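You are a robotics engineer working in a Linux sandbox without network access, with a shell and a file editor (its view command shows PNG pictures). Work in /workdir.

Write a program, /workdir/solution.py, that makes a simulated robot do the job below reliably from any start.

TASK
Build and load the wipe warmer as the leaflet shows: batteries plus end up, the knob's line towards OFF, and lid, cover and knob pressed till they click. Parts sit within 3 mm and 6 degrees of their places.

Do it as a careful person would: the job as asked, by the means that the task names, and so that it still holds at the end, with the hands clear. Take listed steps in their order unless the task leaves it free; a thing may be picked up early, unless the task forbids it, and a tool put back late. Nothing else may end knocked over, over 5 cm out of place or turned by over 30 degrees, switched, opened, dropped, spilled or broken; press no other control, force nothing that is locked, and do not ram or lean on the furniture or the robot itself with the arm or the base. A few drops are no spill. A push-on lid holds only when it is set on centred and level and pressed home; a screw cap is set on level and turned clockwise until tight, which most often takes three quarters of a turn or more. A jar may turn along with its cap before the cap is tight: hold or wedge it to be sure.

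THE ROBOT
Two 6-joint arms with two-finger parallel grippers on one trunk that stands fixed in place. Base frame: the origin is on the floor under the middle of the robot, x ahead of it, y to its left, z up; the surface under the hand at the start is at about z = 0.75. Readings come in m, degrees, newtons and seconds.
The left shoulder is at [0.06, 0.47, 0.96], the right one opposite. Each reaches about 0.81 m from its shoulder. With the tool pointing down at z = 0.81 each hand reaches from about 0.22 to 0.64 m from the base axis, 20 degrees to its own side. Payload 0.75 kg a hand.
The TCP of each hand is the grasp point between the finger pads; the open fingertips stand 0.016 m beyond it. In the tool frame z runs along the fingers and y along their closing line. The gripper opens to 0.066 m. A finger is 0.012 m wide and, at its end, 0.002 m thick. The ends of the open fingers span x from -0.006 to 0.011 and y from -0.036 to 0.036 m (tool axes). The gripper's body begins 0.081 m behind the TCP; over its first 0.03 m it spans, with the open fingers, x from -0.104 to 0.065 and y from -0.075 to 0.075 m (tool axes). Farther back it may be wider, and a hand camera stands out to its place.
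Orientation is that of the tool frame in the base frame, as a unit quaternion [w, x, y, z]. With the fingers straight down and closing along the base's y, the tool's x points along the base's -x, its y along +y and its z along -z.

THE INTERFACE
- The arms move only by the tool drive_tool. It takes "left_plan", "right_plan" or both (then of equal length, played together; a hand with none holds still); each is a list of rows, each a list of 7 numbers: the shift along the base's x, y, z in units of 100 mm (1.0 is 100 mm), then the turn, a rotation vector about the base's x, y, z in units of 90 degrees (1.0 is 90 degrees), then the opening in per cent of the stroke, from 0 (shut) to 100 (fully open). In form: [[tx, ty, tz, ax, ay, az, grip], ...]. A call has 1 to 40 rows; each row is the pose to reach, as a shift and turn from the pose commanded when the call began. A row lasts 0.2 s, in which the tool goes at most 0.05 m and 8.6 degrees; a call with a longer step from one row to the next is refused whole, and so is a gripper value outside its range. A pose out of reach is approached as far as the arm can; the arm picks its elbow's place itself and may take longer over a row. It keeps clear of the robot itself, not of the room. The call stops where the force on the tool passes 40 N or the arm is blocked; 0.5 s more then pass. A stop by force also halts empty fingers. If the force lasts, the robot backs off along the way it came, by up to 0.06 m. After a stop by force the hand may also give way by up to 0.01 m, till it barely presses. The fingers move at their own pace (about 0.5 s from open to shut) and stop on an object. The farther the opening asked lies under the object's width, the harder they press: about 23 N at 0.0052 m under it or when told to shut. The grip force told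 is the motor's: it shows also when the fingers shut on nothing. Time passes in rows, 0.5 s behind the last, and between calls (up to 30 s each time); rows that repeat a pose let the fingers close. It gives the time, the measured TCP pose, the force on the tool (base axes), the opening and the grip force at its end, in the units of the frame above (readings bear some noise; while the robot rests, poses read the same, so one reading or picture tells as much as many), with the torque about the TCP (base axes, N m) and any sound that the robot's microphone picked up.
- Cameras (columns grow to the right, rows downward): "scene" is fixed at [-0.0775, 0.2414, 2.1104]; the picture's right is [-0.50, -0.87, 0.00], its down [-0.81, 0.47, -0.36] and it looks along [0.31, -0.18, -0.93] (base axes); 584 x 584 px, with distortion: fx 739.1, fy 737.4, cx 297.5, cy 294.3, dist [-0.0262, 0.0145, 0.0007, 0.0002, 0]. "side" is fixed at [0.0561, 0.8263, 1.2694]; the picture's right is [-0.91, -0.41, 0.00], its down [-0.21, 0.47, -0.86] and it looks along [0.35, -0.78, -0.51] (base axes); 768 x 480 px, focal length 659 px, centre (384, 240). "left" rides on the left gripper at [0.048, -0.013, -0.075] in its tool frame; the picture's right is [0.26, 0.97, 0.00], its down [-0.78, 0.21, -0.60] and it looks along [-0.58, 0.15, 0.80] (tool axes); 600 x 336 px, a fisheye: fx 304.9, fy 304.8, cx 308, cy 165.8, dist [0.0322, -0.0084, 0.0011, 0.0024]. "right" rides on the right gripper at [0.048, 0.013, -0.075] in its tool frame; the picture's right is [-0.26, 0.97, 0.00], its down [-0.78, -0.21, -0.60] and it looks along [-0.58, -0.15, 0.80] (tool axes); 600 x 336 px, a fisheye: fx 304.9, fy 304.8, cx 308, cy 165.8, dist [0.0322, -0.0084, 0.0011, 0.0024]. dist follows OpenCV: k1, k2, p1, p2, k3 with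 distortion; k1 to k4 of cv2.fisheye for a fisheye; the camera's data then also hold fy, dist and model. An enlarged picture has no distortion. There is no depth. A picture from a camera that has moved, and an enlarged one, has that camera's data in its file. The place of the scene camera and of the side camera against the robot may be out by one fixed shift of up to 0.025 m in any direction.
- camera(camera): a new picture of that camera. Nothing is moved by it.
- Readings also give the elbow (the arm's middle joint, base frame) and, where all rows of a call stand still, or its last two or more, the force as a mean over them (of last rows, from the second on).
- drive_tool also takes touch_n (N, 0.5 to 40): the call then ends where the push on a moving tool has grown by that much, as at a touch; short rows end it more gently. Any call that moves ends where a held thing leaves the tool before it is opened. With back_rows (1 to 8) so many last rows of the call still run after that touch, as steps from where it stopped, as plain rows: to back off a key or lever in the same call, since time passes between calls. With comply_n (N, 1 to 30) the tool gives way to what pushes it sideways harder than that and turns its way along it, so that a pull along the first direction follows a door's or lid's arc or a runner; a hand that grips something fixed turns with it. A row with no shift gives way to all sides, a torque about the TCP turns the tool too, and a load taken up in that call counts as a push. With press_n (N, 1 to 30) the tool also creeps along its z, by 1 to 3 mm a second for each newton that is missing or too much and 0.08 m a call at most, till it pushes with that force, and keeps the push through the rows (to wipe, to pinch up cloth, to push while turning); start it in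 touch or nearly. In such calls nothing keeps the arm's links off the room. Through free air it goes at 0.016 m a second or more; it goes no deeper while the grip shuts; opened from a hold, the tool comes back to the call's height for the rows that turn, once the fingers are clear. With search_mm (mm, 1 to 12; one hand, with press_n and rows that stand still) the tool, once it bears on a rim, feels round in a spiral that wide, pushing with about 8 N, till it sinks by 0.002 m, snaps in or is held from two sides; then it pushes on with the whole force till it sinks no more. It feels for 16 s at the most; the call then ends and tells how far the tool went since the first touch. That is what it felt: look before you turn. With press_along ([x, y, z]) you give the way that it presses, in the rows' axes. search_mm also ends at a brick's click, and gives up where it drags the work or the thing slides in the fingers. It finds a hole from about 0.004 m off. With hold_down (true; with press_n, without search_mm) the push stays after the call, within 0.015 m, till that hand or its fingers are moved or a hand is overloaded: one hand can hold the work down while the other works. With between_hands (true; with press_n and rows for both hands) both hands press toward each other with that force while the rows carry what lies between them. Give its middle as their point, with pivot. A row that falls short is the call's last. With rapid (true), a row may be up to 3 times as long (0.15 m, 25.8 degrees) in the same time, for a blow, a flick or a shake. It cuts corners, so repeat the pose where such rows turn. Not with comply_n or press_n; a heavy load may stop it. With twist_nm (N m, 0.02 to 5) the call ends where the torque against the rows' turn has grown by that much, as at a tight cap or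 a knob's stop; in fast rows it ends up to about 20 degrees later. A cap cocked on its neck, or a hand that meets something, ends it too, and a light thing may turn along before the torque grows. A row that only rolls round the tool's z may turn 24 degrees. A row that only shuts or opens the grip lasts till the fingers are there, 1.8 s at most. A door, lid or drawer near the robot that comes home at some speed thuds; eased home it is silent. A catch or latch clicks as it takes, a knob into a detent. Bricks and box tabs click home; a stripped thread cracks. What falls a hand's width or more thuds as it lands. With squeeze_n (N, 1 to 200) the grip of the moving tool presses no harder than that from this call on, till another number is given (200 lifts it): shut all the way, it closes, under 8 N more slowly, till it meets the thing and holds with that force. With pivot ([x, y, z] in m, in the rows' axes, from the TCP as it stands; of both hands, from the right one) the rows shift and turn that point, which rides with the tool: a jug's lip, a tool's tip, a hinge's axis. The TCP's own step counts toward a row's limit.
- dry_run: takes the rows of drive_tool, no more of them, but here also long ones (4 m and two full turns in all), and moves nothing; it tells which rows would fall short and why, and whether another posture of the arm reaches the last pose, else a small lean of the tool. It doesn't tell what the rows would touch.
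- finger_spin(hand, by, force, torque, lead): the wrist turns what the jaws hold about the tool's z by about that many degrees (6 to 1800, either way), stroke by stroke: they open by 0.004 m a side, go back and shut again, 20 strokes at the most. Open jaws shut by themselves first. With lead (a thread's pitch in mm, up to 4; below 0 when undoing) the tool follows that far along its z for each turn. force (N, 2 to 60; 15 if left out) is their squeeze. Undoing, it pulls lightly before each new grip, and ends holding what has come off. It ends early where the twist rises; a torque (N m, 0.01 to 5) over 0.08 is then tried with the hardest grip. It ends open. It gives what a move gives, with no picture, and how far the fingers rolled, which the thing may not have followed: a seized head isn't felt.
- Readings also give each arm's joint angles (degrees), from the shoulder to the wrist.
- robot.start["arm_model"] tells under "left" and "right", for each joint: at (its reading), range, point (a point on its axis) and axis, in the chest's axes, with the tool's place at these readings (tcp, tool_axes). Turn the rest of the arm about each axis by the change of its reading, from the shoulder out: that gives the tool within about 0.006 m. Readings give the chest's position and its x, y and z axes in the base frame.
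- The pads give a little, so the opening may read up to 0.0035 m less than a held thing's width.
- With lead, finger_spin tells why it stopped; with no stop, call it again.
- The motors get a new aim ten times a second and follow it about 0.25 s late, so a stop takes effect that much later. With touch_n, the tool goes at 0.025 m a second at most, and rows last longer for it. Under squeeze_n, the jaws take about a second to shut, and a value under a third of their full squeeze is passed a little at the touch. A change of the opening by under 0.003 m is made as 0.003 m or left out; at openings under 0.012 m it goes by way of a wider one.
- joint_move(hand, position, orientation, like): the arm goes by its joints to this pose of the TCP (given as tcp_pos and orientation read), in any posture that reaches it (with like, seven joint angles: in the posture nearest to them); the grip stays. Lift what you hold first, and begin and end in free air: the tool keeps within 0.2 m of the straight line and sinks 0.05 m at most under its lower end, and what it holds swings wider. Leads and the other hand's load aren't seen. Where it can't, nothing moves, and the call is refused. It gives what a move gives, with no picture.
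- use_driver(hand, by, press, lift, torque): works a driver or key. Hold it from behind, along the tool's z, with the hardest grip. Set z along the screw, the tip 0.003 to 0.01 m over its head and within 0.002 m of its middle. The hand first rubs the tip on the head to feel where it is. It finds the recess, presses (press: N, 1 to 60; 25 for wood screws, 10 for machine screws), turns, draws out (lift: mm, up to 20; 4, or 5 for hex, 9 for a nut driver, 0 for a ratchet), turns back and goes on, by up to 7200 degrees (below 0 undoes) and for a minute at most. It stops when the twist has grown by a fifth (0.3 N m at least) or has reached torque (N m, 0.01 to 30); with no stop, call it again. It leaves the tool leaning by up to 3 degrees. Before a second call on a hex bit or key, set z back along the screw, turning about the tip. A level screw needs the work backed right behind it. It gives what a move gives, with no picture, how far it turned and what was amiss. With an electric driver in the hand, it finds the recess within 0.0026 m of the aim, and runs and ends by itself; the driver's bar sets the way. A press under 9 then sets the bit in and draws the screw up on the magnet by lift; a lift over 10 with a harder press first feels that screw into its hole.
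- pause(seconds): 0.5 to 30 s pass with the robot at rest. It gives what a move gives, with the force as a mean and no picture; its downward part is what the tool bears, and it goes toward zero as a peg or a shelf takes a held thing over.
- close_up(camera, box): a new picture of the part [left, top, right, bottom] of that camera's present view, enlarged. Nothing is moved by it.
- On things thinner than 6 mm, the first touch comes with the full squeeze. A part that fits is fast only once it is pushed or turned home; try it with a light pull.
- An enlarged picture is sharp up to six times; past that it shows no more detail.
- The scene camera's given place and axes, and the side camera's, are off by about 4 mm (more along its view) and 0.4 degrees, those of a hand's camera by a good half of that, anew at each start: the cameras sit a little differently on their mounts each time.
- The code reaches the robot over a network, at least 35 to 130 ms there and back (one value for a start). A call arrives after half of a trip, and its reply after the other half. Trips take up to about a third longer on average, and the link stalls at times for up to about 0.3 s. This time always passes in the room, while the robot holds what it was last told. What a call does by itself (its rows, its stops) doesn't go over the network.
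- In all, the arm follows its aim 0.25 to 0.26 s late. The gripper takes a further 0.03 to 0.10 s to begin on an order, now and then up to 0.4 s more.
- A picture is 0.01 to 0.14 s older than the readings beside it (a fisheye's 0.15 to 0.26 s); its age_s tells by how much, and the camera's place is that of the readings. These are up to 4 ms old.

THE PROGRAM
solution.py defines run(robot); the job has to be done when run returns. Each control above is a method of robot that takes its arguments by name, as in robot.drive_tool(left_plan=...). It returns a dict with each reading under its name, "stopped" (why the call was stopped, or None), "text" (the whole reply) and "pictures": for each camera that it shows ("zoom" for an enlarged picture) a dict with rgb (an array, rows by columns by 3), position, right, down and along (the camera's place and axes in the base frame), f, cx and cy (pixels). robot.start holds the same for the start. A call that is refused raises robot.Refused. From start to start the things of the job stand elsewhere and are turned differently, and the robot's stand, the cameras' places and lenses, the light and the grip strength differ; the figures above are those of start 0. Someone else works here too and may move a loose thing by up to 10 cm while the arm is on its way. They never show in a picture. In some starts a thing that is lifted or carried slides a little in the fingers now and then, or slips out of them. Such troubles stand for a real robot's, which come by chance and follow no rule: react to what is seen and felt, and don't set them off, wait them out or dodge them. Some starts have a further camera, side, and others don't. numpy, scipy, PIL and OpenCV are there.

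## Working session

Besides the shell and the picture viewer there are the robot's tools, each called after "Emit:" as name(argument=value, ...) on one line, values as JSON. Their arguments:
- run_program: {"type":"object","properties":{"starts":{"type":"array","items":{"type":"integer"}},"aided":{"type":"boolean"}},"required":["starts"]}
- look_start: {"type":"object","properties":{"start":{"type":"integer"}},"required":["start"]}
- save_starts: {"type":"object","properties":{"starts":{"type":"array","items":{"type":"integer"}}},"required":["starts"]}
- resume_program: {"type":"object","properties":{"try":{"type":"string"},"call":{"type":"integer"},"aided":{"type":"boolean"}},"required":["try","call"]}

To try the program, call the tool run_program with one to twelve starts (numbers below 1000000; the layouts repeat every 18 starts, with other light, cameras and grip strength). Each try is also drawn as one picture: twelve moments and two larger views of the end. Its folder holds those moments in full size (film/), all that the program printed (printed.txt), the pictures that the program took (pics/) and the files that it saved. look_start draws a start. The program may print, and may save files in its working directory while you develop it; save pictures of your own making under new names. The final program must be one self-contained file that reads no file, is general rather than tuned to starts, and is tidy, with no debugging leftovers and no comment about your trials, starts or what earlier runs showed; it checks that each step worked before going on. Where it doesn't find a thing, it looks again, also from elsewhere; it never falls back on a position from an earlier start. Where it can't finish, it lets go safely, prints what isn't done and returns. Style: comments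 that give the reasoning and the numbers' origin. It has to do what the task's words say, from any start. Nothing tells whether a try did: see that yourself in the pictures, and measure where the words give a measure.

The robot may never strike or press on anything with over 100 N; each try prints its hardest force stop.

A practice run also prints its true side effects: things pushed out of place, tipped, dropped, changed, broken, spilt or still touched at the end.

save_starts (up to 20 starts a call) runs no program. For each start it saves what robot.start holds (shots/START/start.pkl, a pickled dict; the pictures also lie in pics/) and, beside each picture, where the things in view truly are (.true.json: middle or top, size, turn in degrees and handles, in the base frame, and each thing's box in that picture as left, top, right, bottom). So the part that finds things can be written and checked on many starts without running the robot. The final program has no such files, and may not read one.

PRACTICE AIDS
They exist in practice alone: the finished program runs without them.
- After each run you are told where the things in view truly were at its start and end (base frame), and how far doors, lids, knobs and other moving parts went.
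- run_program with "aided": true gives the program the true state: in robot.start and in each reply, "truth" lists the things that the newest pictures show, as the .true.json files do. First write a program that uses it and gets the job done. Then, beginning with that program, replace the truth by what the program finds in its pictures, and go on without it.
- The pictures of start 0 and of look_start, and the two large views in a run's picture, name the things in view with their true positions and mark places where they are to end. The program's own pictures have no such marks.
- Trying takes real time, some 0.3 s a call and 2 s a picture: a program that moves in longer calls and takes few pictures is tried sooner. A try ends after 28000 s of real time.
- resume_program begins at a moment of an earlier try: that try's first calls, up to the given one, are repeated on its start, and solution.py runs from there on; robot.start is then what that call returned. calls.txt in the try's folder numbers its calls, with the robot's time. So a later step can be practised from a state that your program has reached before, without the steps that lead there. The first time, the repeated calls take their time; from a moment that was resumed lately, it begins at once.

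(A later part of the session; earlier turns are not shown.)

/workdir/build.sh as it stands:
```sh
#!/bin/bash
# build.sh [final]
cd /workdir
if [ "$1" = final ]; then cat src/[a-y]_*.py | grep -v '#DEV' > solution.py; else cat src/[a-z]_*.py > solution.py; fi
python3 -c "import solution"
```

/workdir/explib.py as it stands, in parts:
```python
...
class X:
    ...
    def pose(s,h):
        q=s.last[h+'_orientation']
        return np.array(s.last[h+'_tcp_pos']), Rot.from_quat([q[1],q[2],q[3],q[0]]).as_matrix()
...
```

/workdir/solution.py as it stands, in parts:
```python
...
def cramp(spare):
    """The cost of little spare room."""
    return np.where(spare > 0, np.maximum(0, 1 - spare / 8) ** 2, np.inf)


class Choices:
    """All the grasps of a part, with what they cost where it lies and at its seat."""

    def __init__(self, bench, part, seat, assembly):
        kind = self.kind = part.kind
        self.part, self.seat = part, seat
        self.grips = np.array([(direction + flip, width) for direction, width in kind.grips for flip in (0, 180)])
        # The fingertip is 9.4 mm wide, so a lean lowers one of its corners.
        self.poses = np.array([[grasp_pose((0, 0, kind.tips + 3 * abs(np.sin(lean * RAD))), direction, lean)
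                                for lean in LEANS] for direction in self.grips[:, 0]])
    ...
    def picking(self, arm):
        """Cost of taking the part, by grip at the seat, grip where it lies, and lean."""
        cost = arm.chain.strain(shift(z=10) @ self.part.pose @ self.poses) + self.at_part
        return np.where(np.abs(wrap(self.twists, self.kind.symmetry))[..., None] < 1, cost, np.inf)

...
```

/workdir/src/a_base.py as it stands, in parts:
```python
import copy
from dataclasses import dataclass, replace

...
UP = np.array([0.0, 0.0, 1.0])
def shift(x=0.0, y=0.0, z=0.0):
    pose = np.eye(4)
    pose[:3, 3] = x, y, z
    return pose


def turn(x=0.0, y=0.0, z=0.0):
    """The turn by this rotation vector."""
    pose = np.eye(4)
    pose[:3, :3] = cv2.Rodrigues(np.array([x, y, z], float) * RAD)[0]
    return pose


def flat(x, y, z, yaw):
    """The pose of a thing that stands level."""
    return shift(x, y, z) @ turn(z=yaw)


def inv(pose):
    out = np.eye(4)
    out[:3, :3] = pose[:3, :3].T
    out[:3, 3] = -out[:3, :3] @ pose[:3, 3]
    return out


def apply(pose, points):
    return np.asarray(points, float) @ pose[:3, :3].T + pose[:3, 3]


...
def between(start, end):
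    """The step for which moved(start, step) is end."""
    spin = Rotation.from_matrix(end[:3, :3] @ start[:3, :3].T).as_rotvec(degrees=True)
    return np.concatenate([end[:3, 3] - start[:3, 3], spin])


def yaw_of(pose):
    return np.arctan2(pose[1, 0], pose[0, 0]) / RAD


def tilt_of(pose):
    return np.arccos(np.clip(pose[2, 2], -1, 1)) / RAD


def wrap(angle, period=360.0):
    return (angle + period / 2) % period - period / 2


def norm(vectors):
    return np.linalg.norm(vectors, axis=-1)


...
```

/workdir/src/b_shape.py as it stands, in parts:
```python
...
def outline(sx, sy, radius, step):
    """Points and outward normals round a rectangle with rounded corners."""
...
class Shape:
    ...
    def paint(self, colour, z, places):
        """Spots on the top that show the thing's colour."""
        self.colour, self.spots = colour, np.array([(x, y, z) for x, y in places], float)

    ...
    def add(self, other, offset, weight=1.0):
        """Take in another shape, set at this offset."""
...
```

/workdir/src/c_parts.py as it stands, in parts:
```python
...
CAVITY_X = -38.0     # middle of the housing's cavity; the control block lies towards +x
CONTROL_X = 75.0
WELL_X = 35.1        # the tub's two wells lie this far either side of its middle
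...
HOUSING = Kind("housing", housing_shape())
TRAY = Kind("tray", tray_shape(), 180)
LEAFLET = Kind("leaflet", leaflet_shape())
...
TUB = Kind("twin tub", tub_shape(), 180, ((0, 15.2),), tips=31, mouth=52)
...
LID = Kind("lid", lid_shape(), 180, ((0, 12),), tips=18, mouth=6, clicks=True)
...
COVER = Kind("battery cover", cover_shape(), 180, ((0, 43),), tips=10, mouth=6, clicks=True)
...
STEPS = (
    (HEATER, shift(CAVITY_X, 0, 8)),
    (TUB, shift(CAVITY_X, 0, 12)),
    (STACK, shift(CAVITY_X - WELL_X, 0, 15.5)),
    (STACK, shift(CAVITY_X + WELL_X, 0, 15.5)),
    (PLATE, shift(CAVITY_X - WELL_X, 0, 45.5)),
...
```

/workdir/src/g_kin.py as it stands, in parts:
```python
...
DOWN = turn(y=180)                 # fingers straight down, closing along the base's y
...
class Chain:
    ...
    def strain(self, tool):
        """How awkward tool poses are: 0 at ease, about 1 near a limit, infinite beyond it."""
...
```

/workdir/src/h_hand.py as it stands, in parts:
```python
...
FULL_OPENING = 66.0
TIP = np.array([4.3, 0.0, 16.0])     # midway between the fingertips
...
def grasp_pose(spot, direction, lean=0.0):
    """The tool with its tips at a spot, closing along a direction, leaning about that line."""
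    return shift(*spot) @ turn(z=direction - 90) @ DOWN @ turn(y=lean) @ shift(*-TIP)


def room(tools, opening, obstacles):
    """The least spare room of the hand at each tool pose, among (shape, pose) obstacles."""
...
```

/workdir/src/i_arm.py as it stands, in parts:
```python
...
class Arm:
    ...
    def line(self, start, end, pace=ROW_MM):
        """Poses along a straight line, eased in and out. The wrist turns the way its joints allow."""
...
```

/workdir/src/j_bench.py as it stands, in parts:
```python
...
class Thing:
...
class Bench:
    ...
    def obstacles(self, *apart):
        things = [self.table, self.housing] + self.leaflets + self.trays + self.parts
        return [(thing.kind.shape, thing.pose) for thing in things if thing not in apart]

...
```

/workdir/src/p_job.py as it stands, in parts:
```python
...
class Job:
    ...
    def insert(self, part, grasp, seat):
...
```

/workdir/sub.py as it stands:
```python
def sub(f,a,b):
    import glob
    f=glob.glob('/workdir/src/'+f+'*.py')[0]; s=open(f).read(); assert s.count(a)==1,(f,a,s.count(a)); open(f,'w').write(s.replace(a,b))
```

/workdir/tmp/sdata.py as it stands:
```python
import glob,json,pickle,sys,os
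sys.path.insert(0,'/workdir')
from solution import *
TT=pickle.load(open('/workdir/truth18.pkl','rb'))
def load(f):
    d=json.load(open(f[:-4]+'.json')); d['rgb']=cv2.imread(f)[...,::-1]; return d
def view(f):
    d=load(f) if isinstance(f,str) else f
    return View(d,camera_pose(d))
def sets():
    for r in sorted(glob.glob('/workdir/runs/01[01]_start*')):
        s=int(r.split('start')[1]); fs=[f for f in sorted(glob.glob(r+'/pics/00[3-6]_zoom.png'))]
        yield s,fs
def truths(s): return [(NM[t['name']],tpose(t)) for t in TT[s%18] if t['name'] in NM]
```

```bash
cd /workdir && export OMP_NUM_THREADS=1 && python3 - <<'E'
from sub import sub
sub('c_','''    shape.paint("white", 30, [(x, y) for x in (-17, 0, 17) for y in (-34, -12, 12, 34)])''','''    # A press plate has the same outline; half of the spots lie where that has its hole.
    shape.paint("white", 30, [(k * x, k * y) for k in (1, 3.5) for x in (-4, 4) for y in (-10, 0, 10)])''')
sub('g_','''# Shoulder to wrist is 606 mm at full stretch. These leave the elbow bent by 24 and 18 degrees.
WORK_STRETCH = 593.0
FREE_STRETCH = 598.0
MOST_SPIN = 162.0                  # the joint ends at 175, and its reading may be 6 out''','''# Shoulder to wrist is 606 mm at full stretch. These leave the elbow bent by 30, 20 and 15 degrees.
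EASY_STRETCH = 585.0
WORK_STRETCH = 597.0
FREE_STRETCH = 601.0
MOST_SPIN = 162.0                  # the joint ends at 175, and its reading may be 6 out''')
sub('g_','''        pitch, spin = joints[..., 4], np.abs(joints[..., 5])
        cost = np.maximum(0, 1 + (stretch - WORK_STRETCH) / 25) ** 2 + (spin / MOST_SPIN) ** 2
        return np.where((stretch < WORK_STRETCH) & (stretch > 200) & (pitch > 20) & (spin < MOST_SPIN),
                        cost, np.inf)''','''        shoulder, pitch, spin = joints[..., 1], joints[..., 4], np.abs(joints[..., 5]) / MOST_SPIN
        within = (200 < stretch) & (stretch < WORK_STRETCH) & (20 < pitch) & (pitch < 115) & (shoulder < 66)
        cost = np.exp(np.minimum(stretch - EASY_STRETCH, 20) / 7) / 2 + spin ** 2 + spin ** 16
        return np.where(within & (spin < 1), cost, np.inf)''')
sub('g_','0 at ease, about 1 near a limit','0 at ease, 2 or 3 at a limit')
sub('h_','''    """The tool with its tips at a spot, closing along a direction, leaning about that line."""
    return shift(*spot) @ turn(z=direction - 90) @ DOWN @ turn(y=lean) @ shift(*-TIP)''','''    """The tool with its tips at a spot, closing along a direction, leaning about the pads 3 mm up."""
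    return shift(*spot + 3 * UP) @ turn(z=direction - 90) @ DOWN @ turn(y=lean) @ shift(*3 * UP - TIP)''')
E
cat > src/k_plan.py <<'E'


# ----------------------------------------------------------------------------
# Choosing the arm and the grasp. The housing stands at the edge of both arms'
# reach, and a tool that leans outwards reaches farther. It leans only about
# the fingers' closing line, so that they stay flat on the part.
# ----------------------------------------------------------------------------

LEANS = np.arange(-50, 51, 5)
FINGER_GAP = 8.0      # each finger's distance from a part before it is gripped
PARTING_GAP = 3.5     # and after it is let go


@dataclass
class Grasp:
    arm: Arm
    pose: np.ndarray      # the tool in the part's frame
    width: float
    cost: float
    twist: float = 0.0    # the part's turn against its seat; its symmetry makes that the same


def cramp(spare):
    """The cost of little spare room."""
    return np.where(spare > 0, np.maximum(0, 1 - spare / 8) ** 2, np.inf)


class Choices:
    """All the grasps of a part, with what they cost where it lies and at its seat."""

    def __init__(self, bench, arms, part, seat, assembly):
        kind = part.kind
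        self.arms, self.part = arms, part
        self.grips = np.array([(direction + flip, width) for direction, width in kind.grips for flip in (0, 180)])
        self.poses = np.array([[grasp_pose(kind.tips * UP, direction, lean) for lean in LEANS]
                               for direction in self.grips[:, 0]])
        self.over_seat = seat @ shift(z=kind.mouth + 4) @ self.poses
        self.at_seat = (LEANS / 14) ** 2 + cramp(np.array([
            room(seat @ shift(z=kind.drop) @ poses, width + 2 * PARTING_GAP, [(assembly, np.eye(4))])
            for poses, width in zip(self.poses, self.grips[:, 1])]))
        at_part = cramp(np.array([
            room(part.pose @ poses, min(FULL_OPENING, width + 2 * FINGER_GAP), bench.obstacles(part))
            for poses, width in zip(self.poses, self.grips[:, 1])]))
        self.twists = self.grips[:, None, 0] - self.grips[:, 0]
        same = np.abs(wrap(self.twists, kind.symmetry)) < 1
        # By arm, grip at the seat, grip where the part lies, and lean.
        self.picking = np.array([
            np.where(same[..., None], arm.chain.strain(shift(z=10) @ part.pose @ self.poses) + at_part, np.inf)
            for arm in arms])

    def costs(self, housings):
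        """Cost of the whole step, by pose of the housing, arm, grip at the seat, and lean."""
        costs = np.tile(self.picking.min(2) + self.at_seat, (len(housings), 1, 1, 1))
        for side, arm in enumerate(self.arms):
            possible = np.isfinite(costs[0, side])
            costs[:, side, possible] += arm.chain.strain(housings[:, None] @ self.over_seat[possible])
        return costs

    def least(self, housings):
        """The least cost for each pose of the housing, worked out in batches to spare memory."""
        batches = np.array_split(housings, len(housings) // 200 + 1)
        return np.concatenate([self.costs(batch).min((1, 2, 3)) for batch in batches])

    def best(self, housing, whim):
        """The best grasp. After a failure some whim, in units of cost, brings up another one."""
        costs = self.costs(housing[None])[0]
        chance = whim * np.random.default_rng(whim).random(costs.shape)
        side, at_seat, lean = np.unravel_index((costs + chance).argmin(), costs.shape)
        at_part = self.picking[side, at_seat, :, lean].argmin()
        return Grasp(self.arms[side], self.poses[at_part, lean], self.grips[at_part, 1],
                     costs[side, at_seat, lean], self.twists[at_seat, at_part])


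def choices_ahead(bench, arms, steps):
    """The choices for each of these steps whose part has been found; the easier of two twins goes first."""
    assembly, parts, ahead = copy.deepcopy(bench.housing.kind.shape), list(bench.parts), []
    for kind, seat in steps:
        twins = [Choices(bench, arms, part, seat, assembly) for part in parts if part.kind is kind]
        if twins:
            ahead.append(min(twins, key=lambda choices: choices.least(bench.housing.pose[None])[0]))
            parts.remove(ahead[-1].part)
        assembly.add(kind.shape, seat[:3, 3])
    return ahead


# ----------------------------------------------------------------------------
# Where leaning is not enough, the housing is slid nearer. It is too heavy to
# lift, so it goes along the table, between the trays.
# ----------------------------------------------------------------------------

SLIDE_STEP = np.array([10.0, 10.0, 10.0])      # of the grid of x, y and yaw
SLIDE_LAG = 20.0                               # degrees that the housing trails a turning hand


def handholds(ahead):
    """Fingertips' spot, closing direction, width and cost of the grips for sliding the housing."""
    to_come = [choices.part.kind for choices in ahead]
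    if LID in to_come:
        wall = 8.4 if TUB in to_come else 11.4    # once the tub is in, its wall is gripped too
        holds = [((CAVITY_X + x, side * (58 - wall / 2), 53), 90, wall, 5.0)
                 for x in (-WELL_X, WELL_X) for side in (-1, 1)]
        return holds + [((wall / 2 - 113, 0, 53), 0, wall, 5.0)]
    rim = [((CONTROL_X, 20, 66.5), 0, 36.0, 14.0)] if COVER in to_come else []
    return rim + [((CAVITY_X, 0, 76), 0, 12.0, 18.0)]


def free_places(bench):
    """Grid cells, poses and tightness of the housing's possible places; the first is its present one.

    The table's edge is not looked for: the housing keeps within the ground
    that the trays and the housing itself prove to be table.
    """
    cells = np.mgrid[-20:21, -16:17, -13:14].reshape(3, -1).T
    cells = cells[np.argsort(norm(cells))]
    housing = bench.housing.pose
    turns = np.array([flat(*housing[:3, 3], yaw_of(housing) + k * SLIDE_STEP[2]) for k in range(-13, 14)])
    poses = turns[cells[:, 2] + 13]
    poses[:, :2, 3] += cells[:, :2] * SLIDE_STEP[:2]

    def footprint(shape, step):
        return np.insert(outline(*shape.size[:2], 0, step)[0], 2, 5, axis=1)

    def corners(thing):
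        return np.array([(x, y, 0) for x in (-0.5, 0.5) for y in (-0.5, 0.5)]) * thing.kind.shape.size

    def placed(points):
        return points @ np.swapaxes(poses[:, :3, :3], 1, 2) + poses[:, None, :3, 3]

    ground = np.vstack([apply(thing.pose, corners(thing)) for thing in bench.trays + [bench.housing]])
    borders = ConvexHull(ground[:, :2]).equations
    spare = 20 - (placed(corners(bench.housing))[..., :2] @ borders[:, :2].T + borders[:, 2]).max((1, 2))
    cells, poses, spare = cells[spare > 0], poses[spare > 0], spare[spare > 0]
    rim = placed(np.vstack([corners(bench.housing), footprint(HOUSING.shape, 25)]))
    for thing in bench.leaflets + bench.trays + bench.parts:
        low, high = thing.kind.shape.blocks[:, 0, :2].min(0), thing.kind.shape.blocks[:, 1, :2].max(0)
        own = apply(inv(thing.pose), rim)[..., :2]
        spare = np.minimum(spare, norm(own - np.clip(own, low, high)).min(1))
    free = spare >= min(10.0, spare[0])
    return cells[free], poses[free], 1 - np.minimum(spare[free], 25) / 25


def plan_slide(bench, arms, ahead):
    """The grasp and the housing's poses on the way for the most useful slide, if any is worth it."""
    cells, poses, tight = free_places(bench)
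    # From the last step backwards: what the rest of the job costs at each place, later slides allowed.
    later = 0.0
    for k in reversed(range(len(ahead))):
        rest = np.minimum(ahead[k].least(poses), 60) + later
        later = np.minimum(rest, rest.min() + min(cost for *_, cost in handholds(ahead[k:])) + 3)
    a, b = cKDTree(cells).query_pairs(1.8, output_type="ndarray").T
    lengths = norm((cells[a] - cells[b]) * SLIDE_STEP / (100, 100, 40)) * (1 + tight[a] + tight[b])
    plan, least = None, rest[0]
    for spot, direction, width, cost in handholds(ahead):
        for arm, flip, lean in product(arms, (0, 180), range(-40, 41, 10)):
            grasp = Grasp(arm, grasp_pose(spot, direction + flip, lean), width, cost + (lean / 25) ** 2)
            lagging = np.array([grasp_pose(spot, direction + flip + lag, lean) for lag in (-SLIDE_LAG, SLIDE_LAG)])
            if (np.isinf(arm.chain.strain(shift(z=15) @ poses[0] @ lagging).sum())
                    or room(poses[0] @ grasp.pose, width + 2 * FINGER_GAP, bench.obstacles()) < 0):
                continue
            reached = np.isfinite(arm.chain.strain(poses[:, None] @ lagging).sum(1))
            keep = reached[a] & reached[b]
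            graph = coo_matrix((lengths[keep], (a[keep], b[keep])), shape=(len(cells), len(cells)))
            way, before = dijkstra(graph, directed=False, indices=0, return_predecessors=True)
            totals = rest + way + tight + grasp.cost
            if totals[1:].min(initial=np.inf) < least:
                path, least = [totals[1:].argmin() + 1], totals[1:].min()
                while before[path[-1]] > 0:
                    path.append(before[path[-1]])
                plan = grasp, poses[path[::-1]]
    return plan
E
sed -i 's/^from dataclasses import dataclass, replace/&\nfrom itertools import product/' src/a_base.py
./build.sh; cat > tmp/plan1.py <<'E'
from sdata import *
import time
st=pickle.load(open('/workdir/shots/0/start.pkl','rb'))
class R: start=st
def bench_of(s):
    b=Bench(R); T=truths(s)
    if s==6: T.append((TRAY,flat(486,267,750,-99)))
    for k,p in T:
        if k is HOUSING: b.housing.pose=p
        else: (b.trays if k is TRAY else b.leaflets if k is LEAFLET else b.parts).append(Thing(k,p))
    if not b.leaflets:
        m=(b.trays[0].pose+b.trays[1].pose)/2; b.leaflets=[Thing(LEAFLET,flat(*m[:3,3],yaw_of(m))@shift(y=165))]
    return b
if __name__=='__main__':
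  arms=[Arm(R,'left'),Arm(R,'right')]
  for s in list(range(18))[int(sys.argv[1])::2]:
    b=bench_of(s); o=[]
    for n,(kind,seat) in enumerate(STEPS):
        for _ in range(3):
            t=time.time(); ahead=choices_ahead(b,arms,STEPS[n:]); c=[a.least(b.housing.pose[None])[0] for a in ahead]
            plan=(max(c) if kind is LID else c[0])>2.5 and plan_slide(b,arms,ahead)
            if not plan: break
            g,path=plan; o.append('<%s %s L%d %s n%d %.0fs>'%(g.arm.side[0],apply(g.pose,TIP)[:2].round().astype(int),180-tilt_of(g.pose)+.5,between(b.housing.pose,path[-1])[[0,1,5]].round().astype(int),len(path),time.time()-t)); b.housing.pose=path[-1]
        g=ahead[0].best(b.housing.pose,0); o.append('%s%d:%.1f'%(g.arm.side[0],180-tilt_of(g.pose)+.5,g.cost))
        b.parts.remove(ahead[0].part); b.housing.kind.shape.add(kind.shape,seat[:3,3])
    print(s,' '.join(' '.join(o).split()),flush=True)
E
cd tmp; python3 plan1.py 0 & python3 plan1.py 1; wait
```

```text
1 <r [-73 54] L0 [ -70 -60 -110] n12 3s> l5:0.2 l5:0.2 l0:0.6 l5:1.1 r0:0.0 r0:0.1 r0:0.1 r0:0.4 r5:0.7 r5:0.3 r0:0.1
0 l0:0.0 l0:0.0 l0:0.6 l0:0.7 r0:0.1 r5:0.3 <l [-73 -52] L0 [-20 -30 -20] n3 2s> r0:0.1 r5:0.6 r10:1.1 r5:0.5 r0:0.1
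3 l0:0.3 l0:0.3 <r [-73 52] L0 [-40 -50 70] n8 2s> l5:1.0 l0:0.7 r5:0.5 r0:0.1 r0:0.2 r0:0.3 r0:0.3 r0:0.1 r5:1.1
2 l0:0.1 l0:0.1 l0:0.7 l0:0.8 r10:1.0 <l [-73 52] L0 [ -70 -30 -110] n13 2s> r10:1.3 r20:2.8 r5:0.5 r10:1.0 r5:0.3 r0:0.1
5 <l [-73 -54] L0 [-110 20 -30] n11 2s> l0:0.2 l5:0.3 l0:0.7 l10:1.7 r10:1.0 r0:0.2 r5:0.4 r0:0.3 r0:0.3 r0:0.2 r0:0.2
4 l20:2.4 <r [-73 -54] L0 [ -70 10 -110] n13 3s> l10:0.7 l0:0.7 l15:2.3 r5:0.6 r0:0.2 r0:0.2 r0:0.3 r0:0.4 r0:0.2 r0:0.2
7 l5:0.2 l0:0.0 l0:0.6 l0:0.7 r5:0.7 <l [-73 -52] L0 [ -30 -90 -130] n15 3s> r5:0.2 r10:0.8 r0:0.3 r0:0.4 r0:0.1 r0:0.1
6 <l [-73 -54] L0 [-120 0 30] n12 2s> l0:0.1 l0:0.1 l0:0.7 l5:1.1 r5:0.4 r0:0.2 r0:0.2 r0:0.3 r0:0.4 r0:0.2 r0:0.2
9 l0:0.0 l0:0.0 l0:0.6 l0:0.6 r0:0.3 r15:2.2 <l [-73 -52] L0 [ -40 -50 -120] n13 2s> r10:0.9 r0:0.3 r0:0.4 r0:0.1 r0:0.1
8 l0:0.1 l0:0.1 l0:0.7 l0:0.7 r10:1.6 <l [ -3 -52] L0 [ 0 -80 100] n13 2s> r15:1.5 r20:3.7 r0:0.4 r0:0.3 r0:0.1 r5:1.2
11 <l [-73 -54] L0 [-130 0 20] n13 2s> l0:0.1 l0:0.1 l0:0.7 l5:0.9 r5:0.5 r0:0.2 r0:0.2 r0:0.3 r0:0.4 r0:0.2 r0:0.2
10 l0:0.2 l5:0.2 l5:1.4 l0:0.7 <l [ -3 -52] L0 [ -10 -110 0] n11 2s> r30:5.7 r15:1.6 r25:4.4 r0:0.4 r0:0.3 r0:0.1 r5:1.0
13 l5:0.4 l5:0.5 l0:0.7 l15:2.5 r15:1.9 r0:0.2 r10:0.9 r0:0.3 r0:0.3 r0:0.2 r0:0.2
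12 l5:0.4 l5:0.4 l0:0.7 <l [-73 -52] L0 [-90 -50 -70] n9 3s> l10:1.6 r5:0.6 r0:0.1 r0:0.2 r0:0.3 r0:0.3 r0:0.2 r0:0.2
15 l0:0.2 l0:0.2 l0:0.8 l0:0.8 r10:0.6 r5:0.3 r5:0.5 r5:1.0 r15:1.8 r10:0.8 r0:0.1
17 l0:0.1 l0:0.1 l0:0.7 l0:0.8 <l [-73 -52] L0 [ -60 -110 0] n11 3s> r10:1.0 r0:0.1 r5:0.3 r0:0.3 r0:0.3 r0:0.1 r0:0.1
14 <r [ -3 -54] L10 [-140 0 0] n14 2s> l5:0.5 l5:2.5 l0:0.7 l15:2.6 r10:1.0 r0:0.2 r0:0.4 r0:0.3 r0:0.3 r0:0.2 r0:0.2
16 l0:0.2 l0:0.2 l0:0.8 l0:0.9 r10:0.6 r10:0.6 r10:0.6 r15:1.7 r20:2.9 r15:1.6 r5:0.2
```

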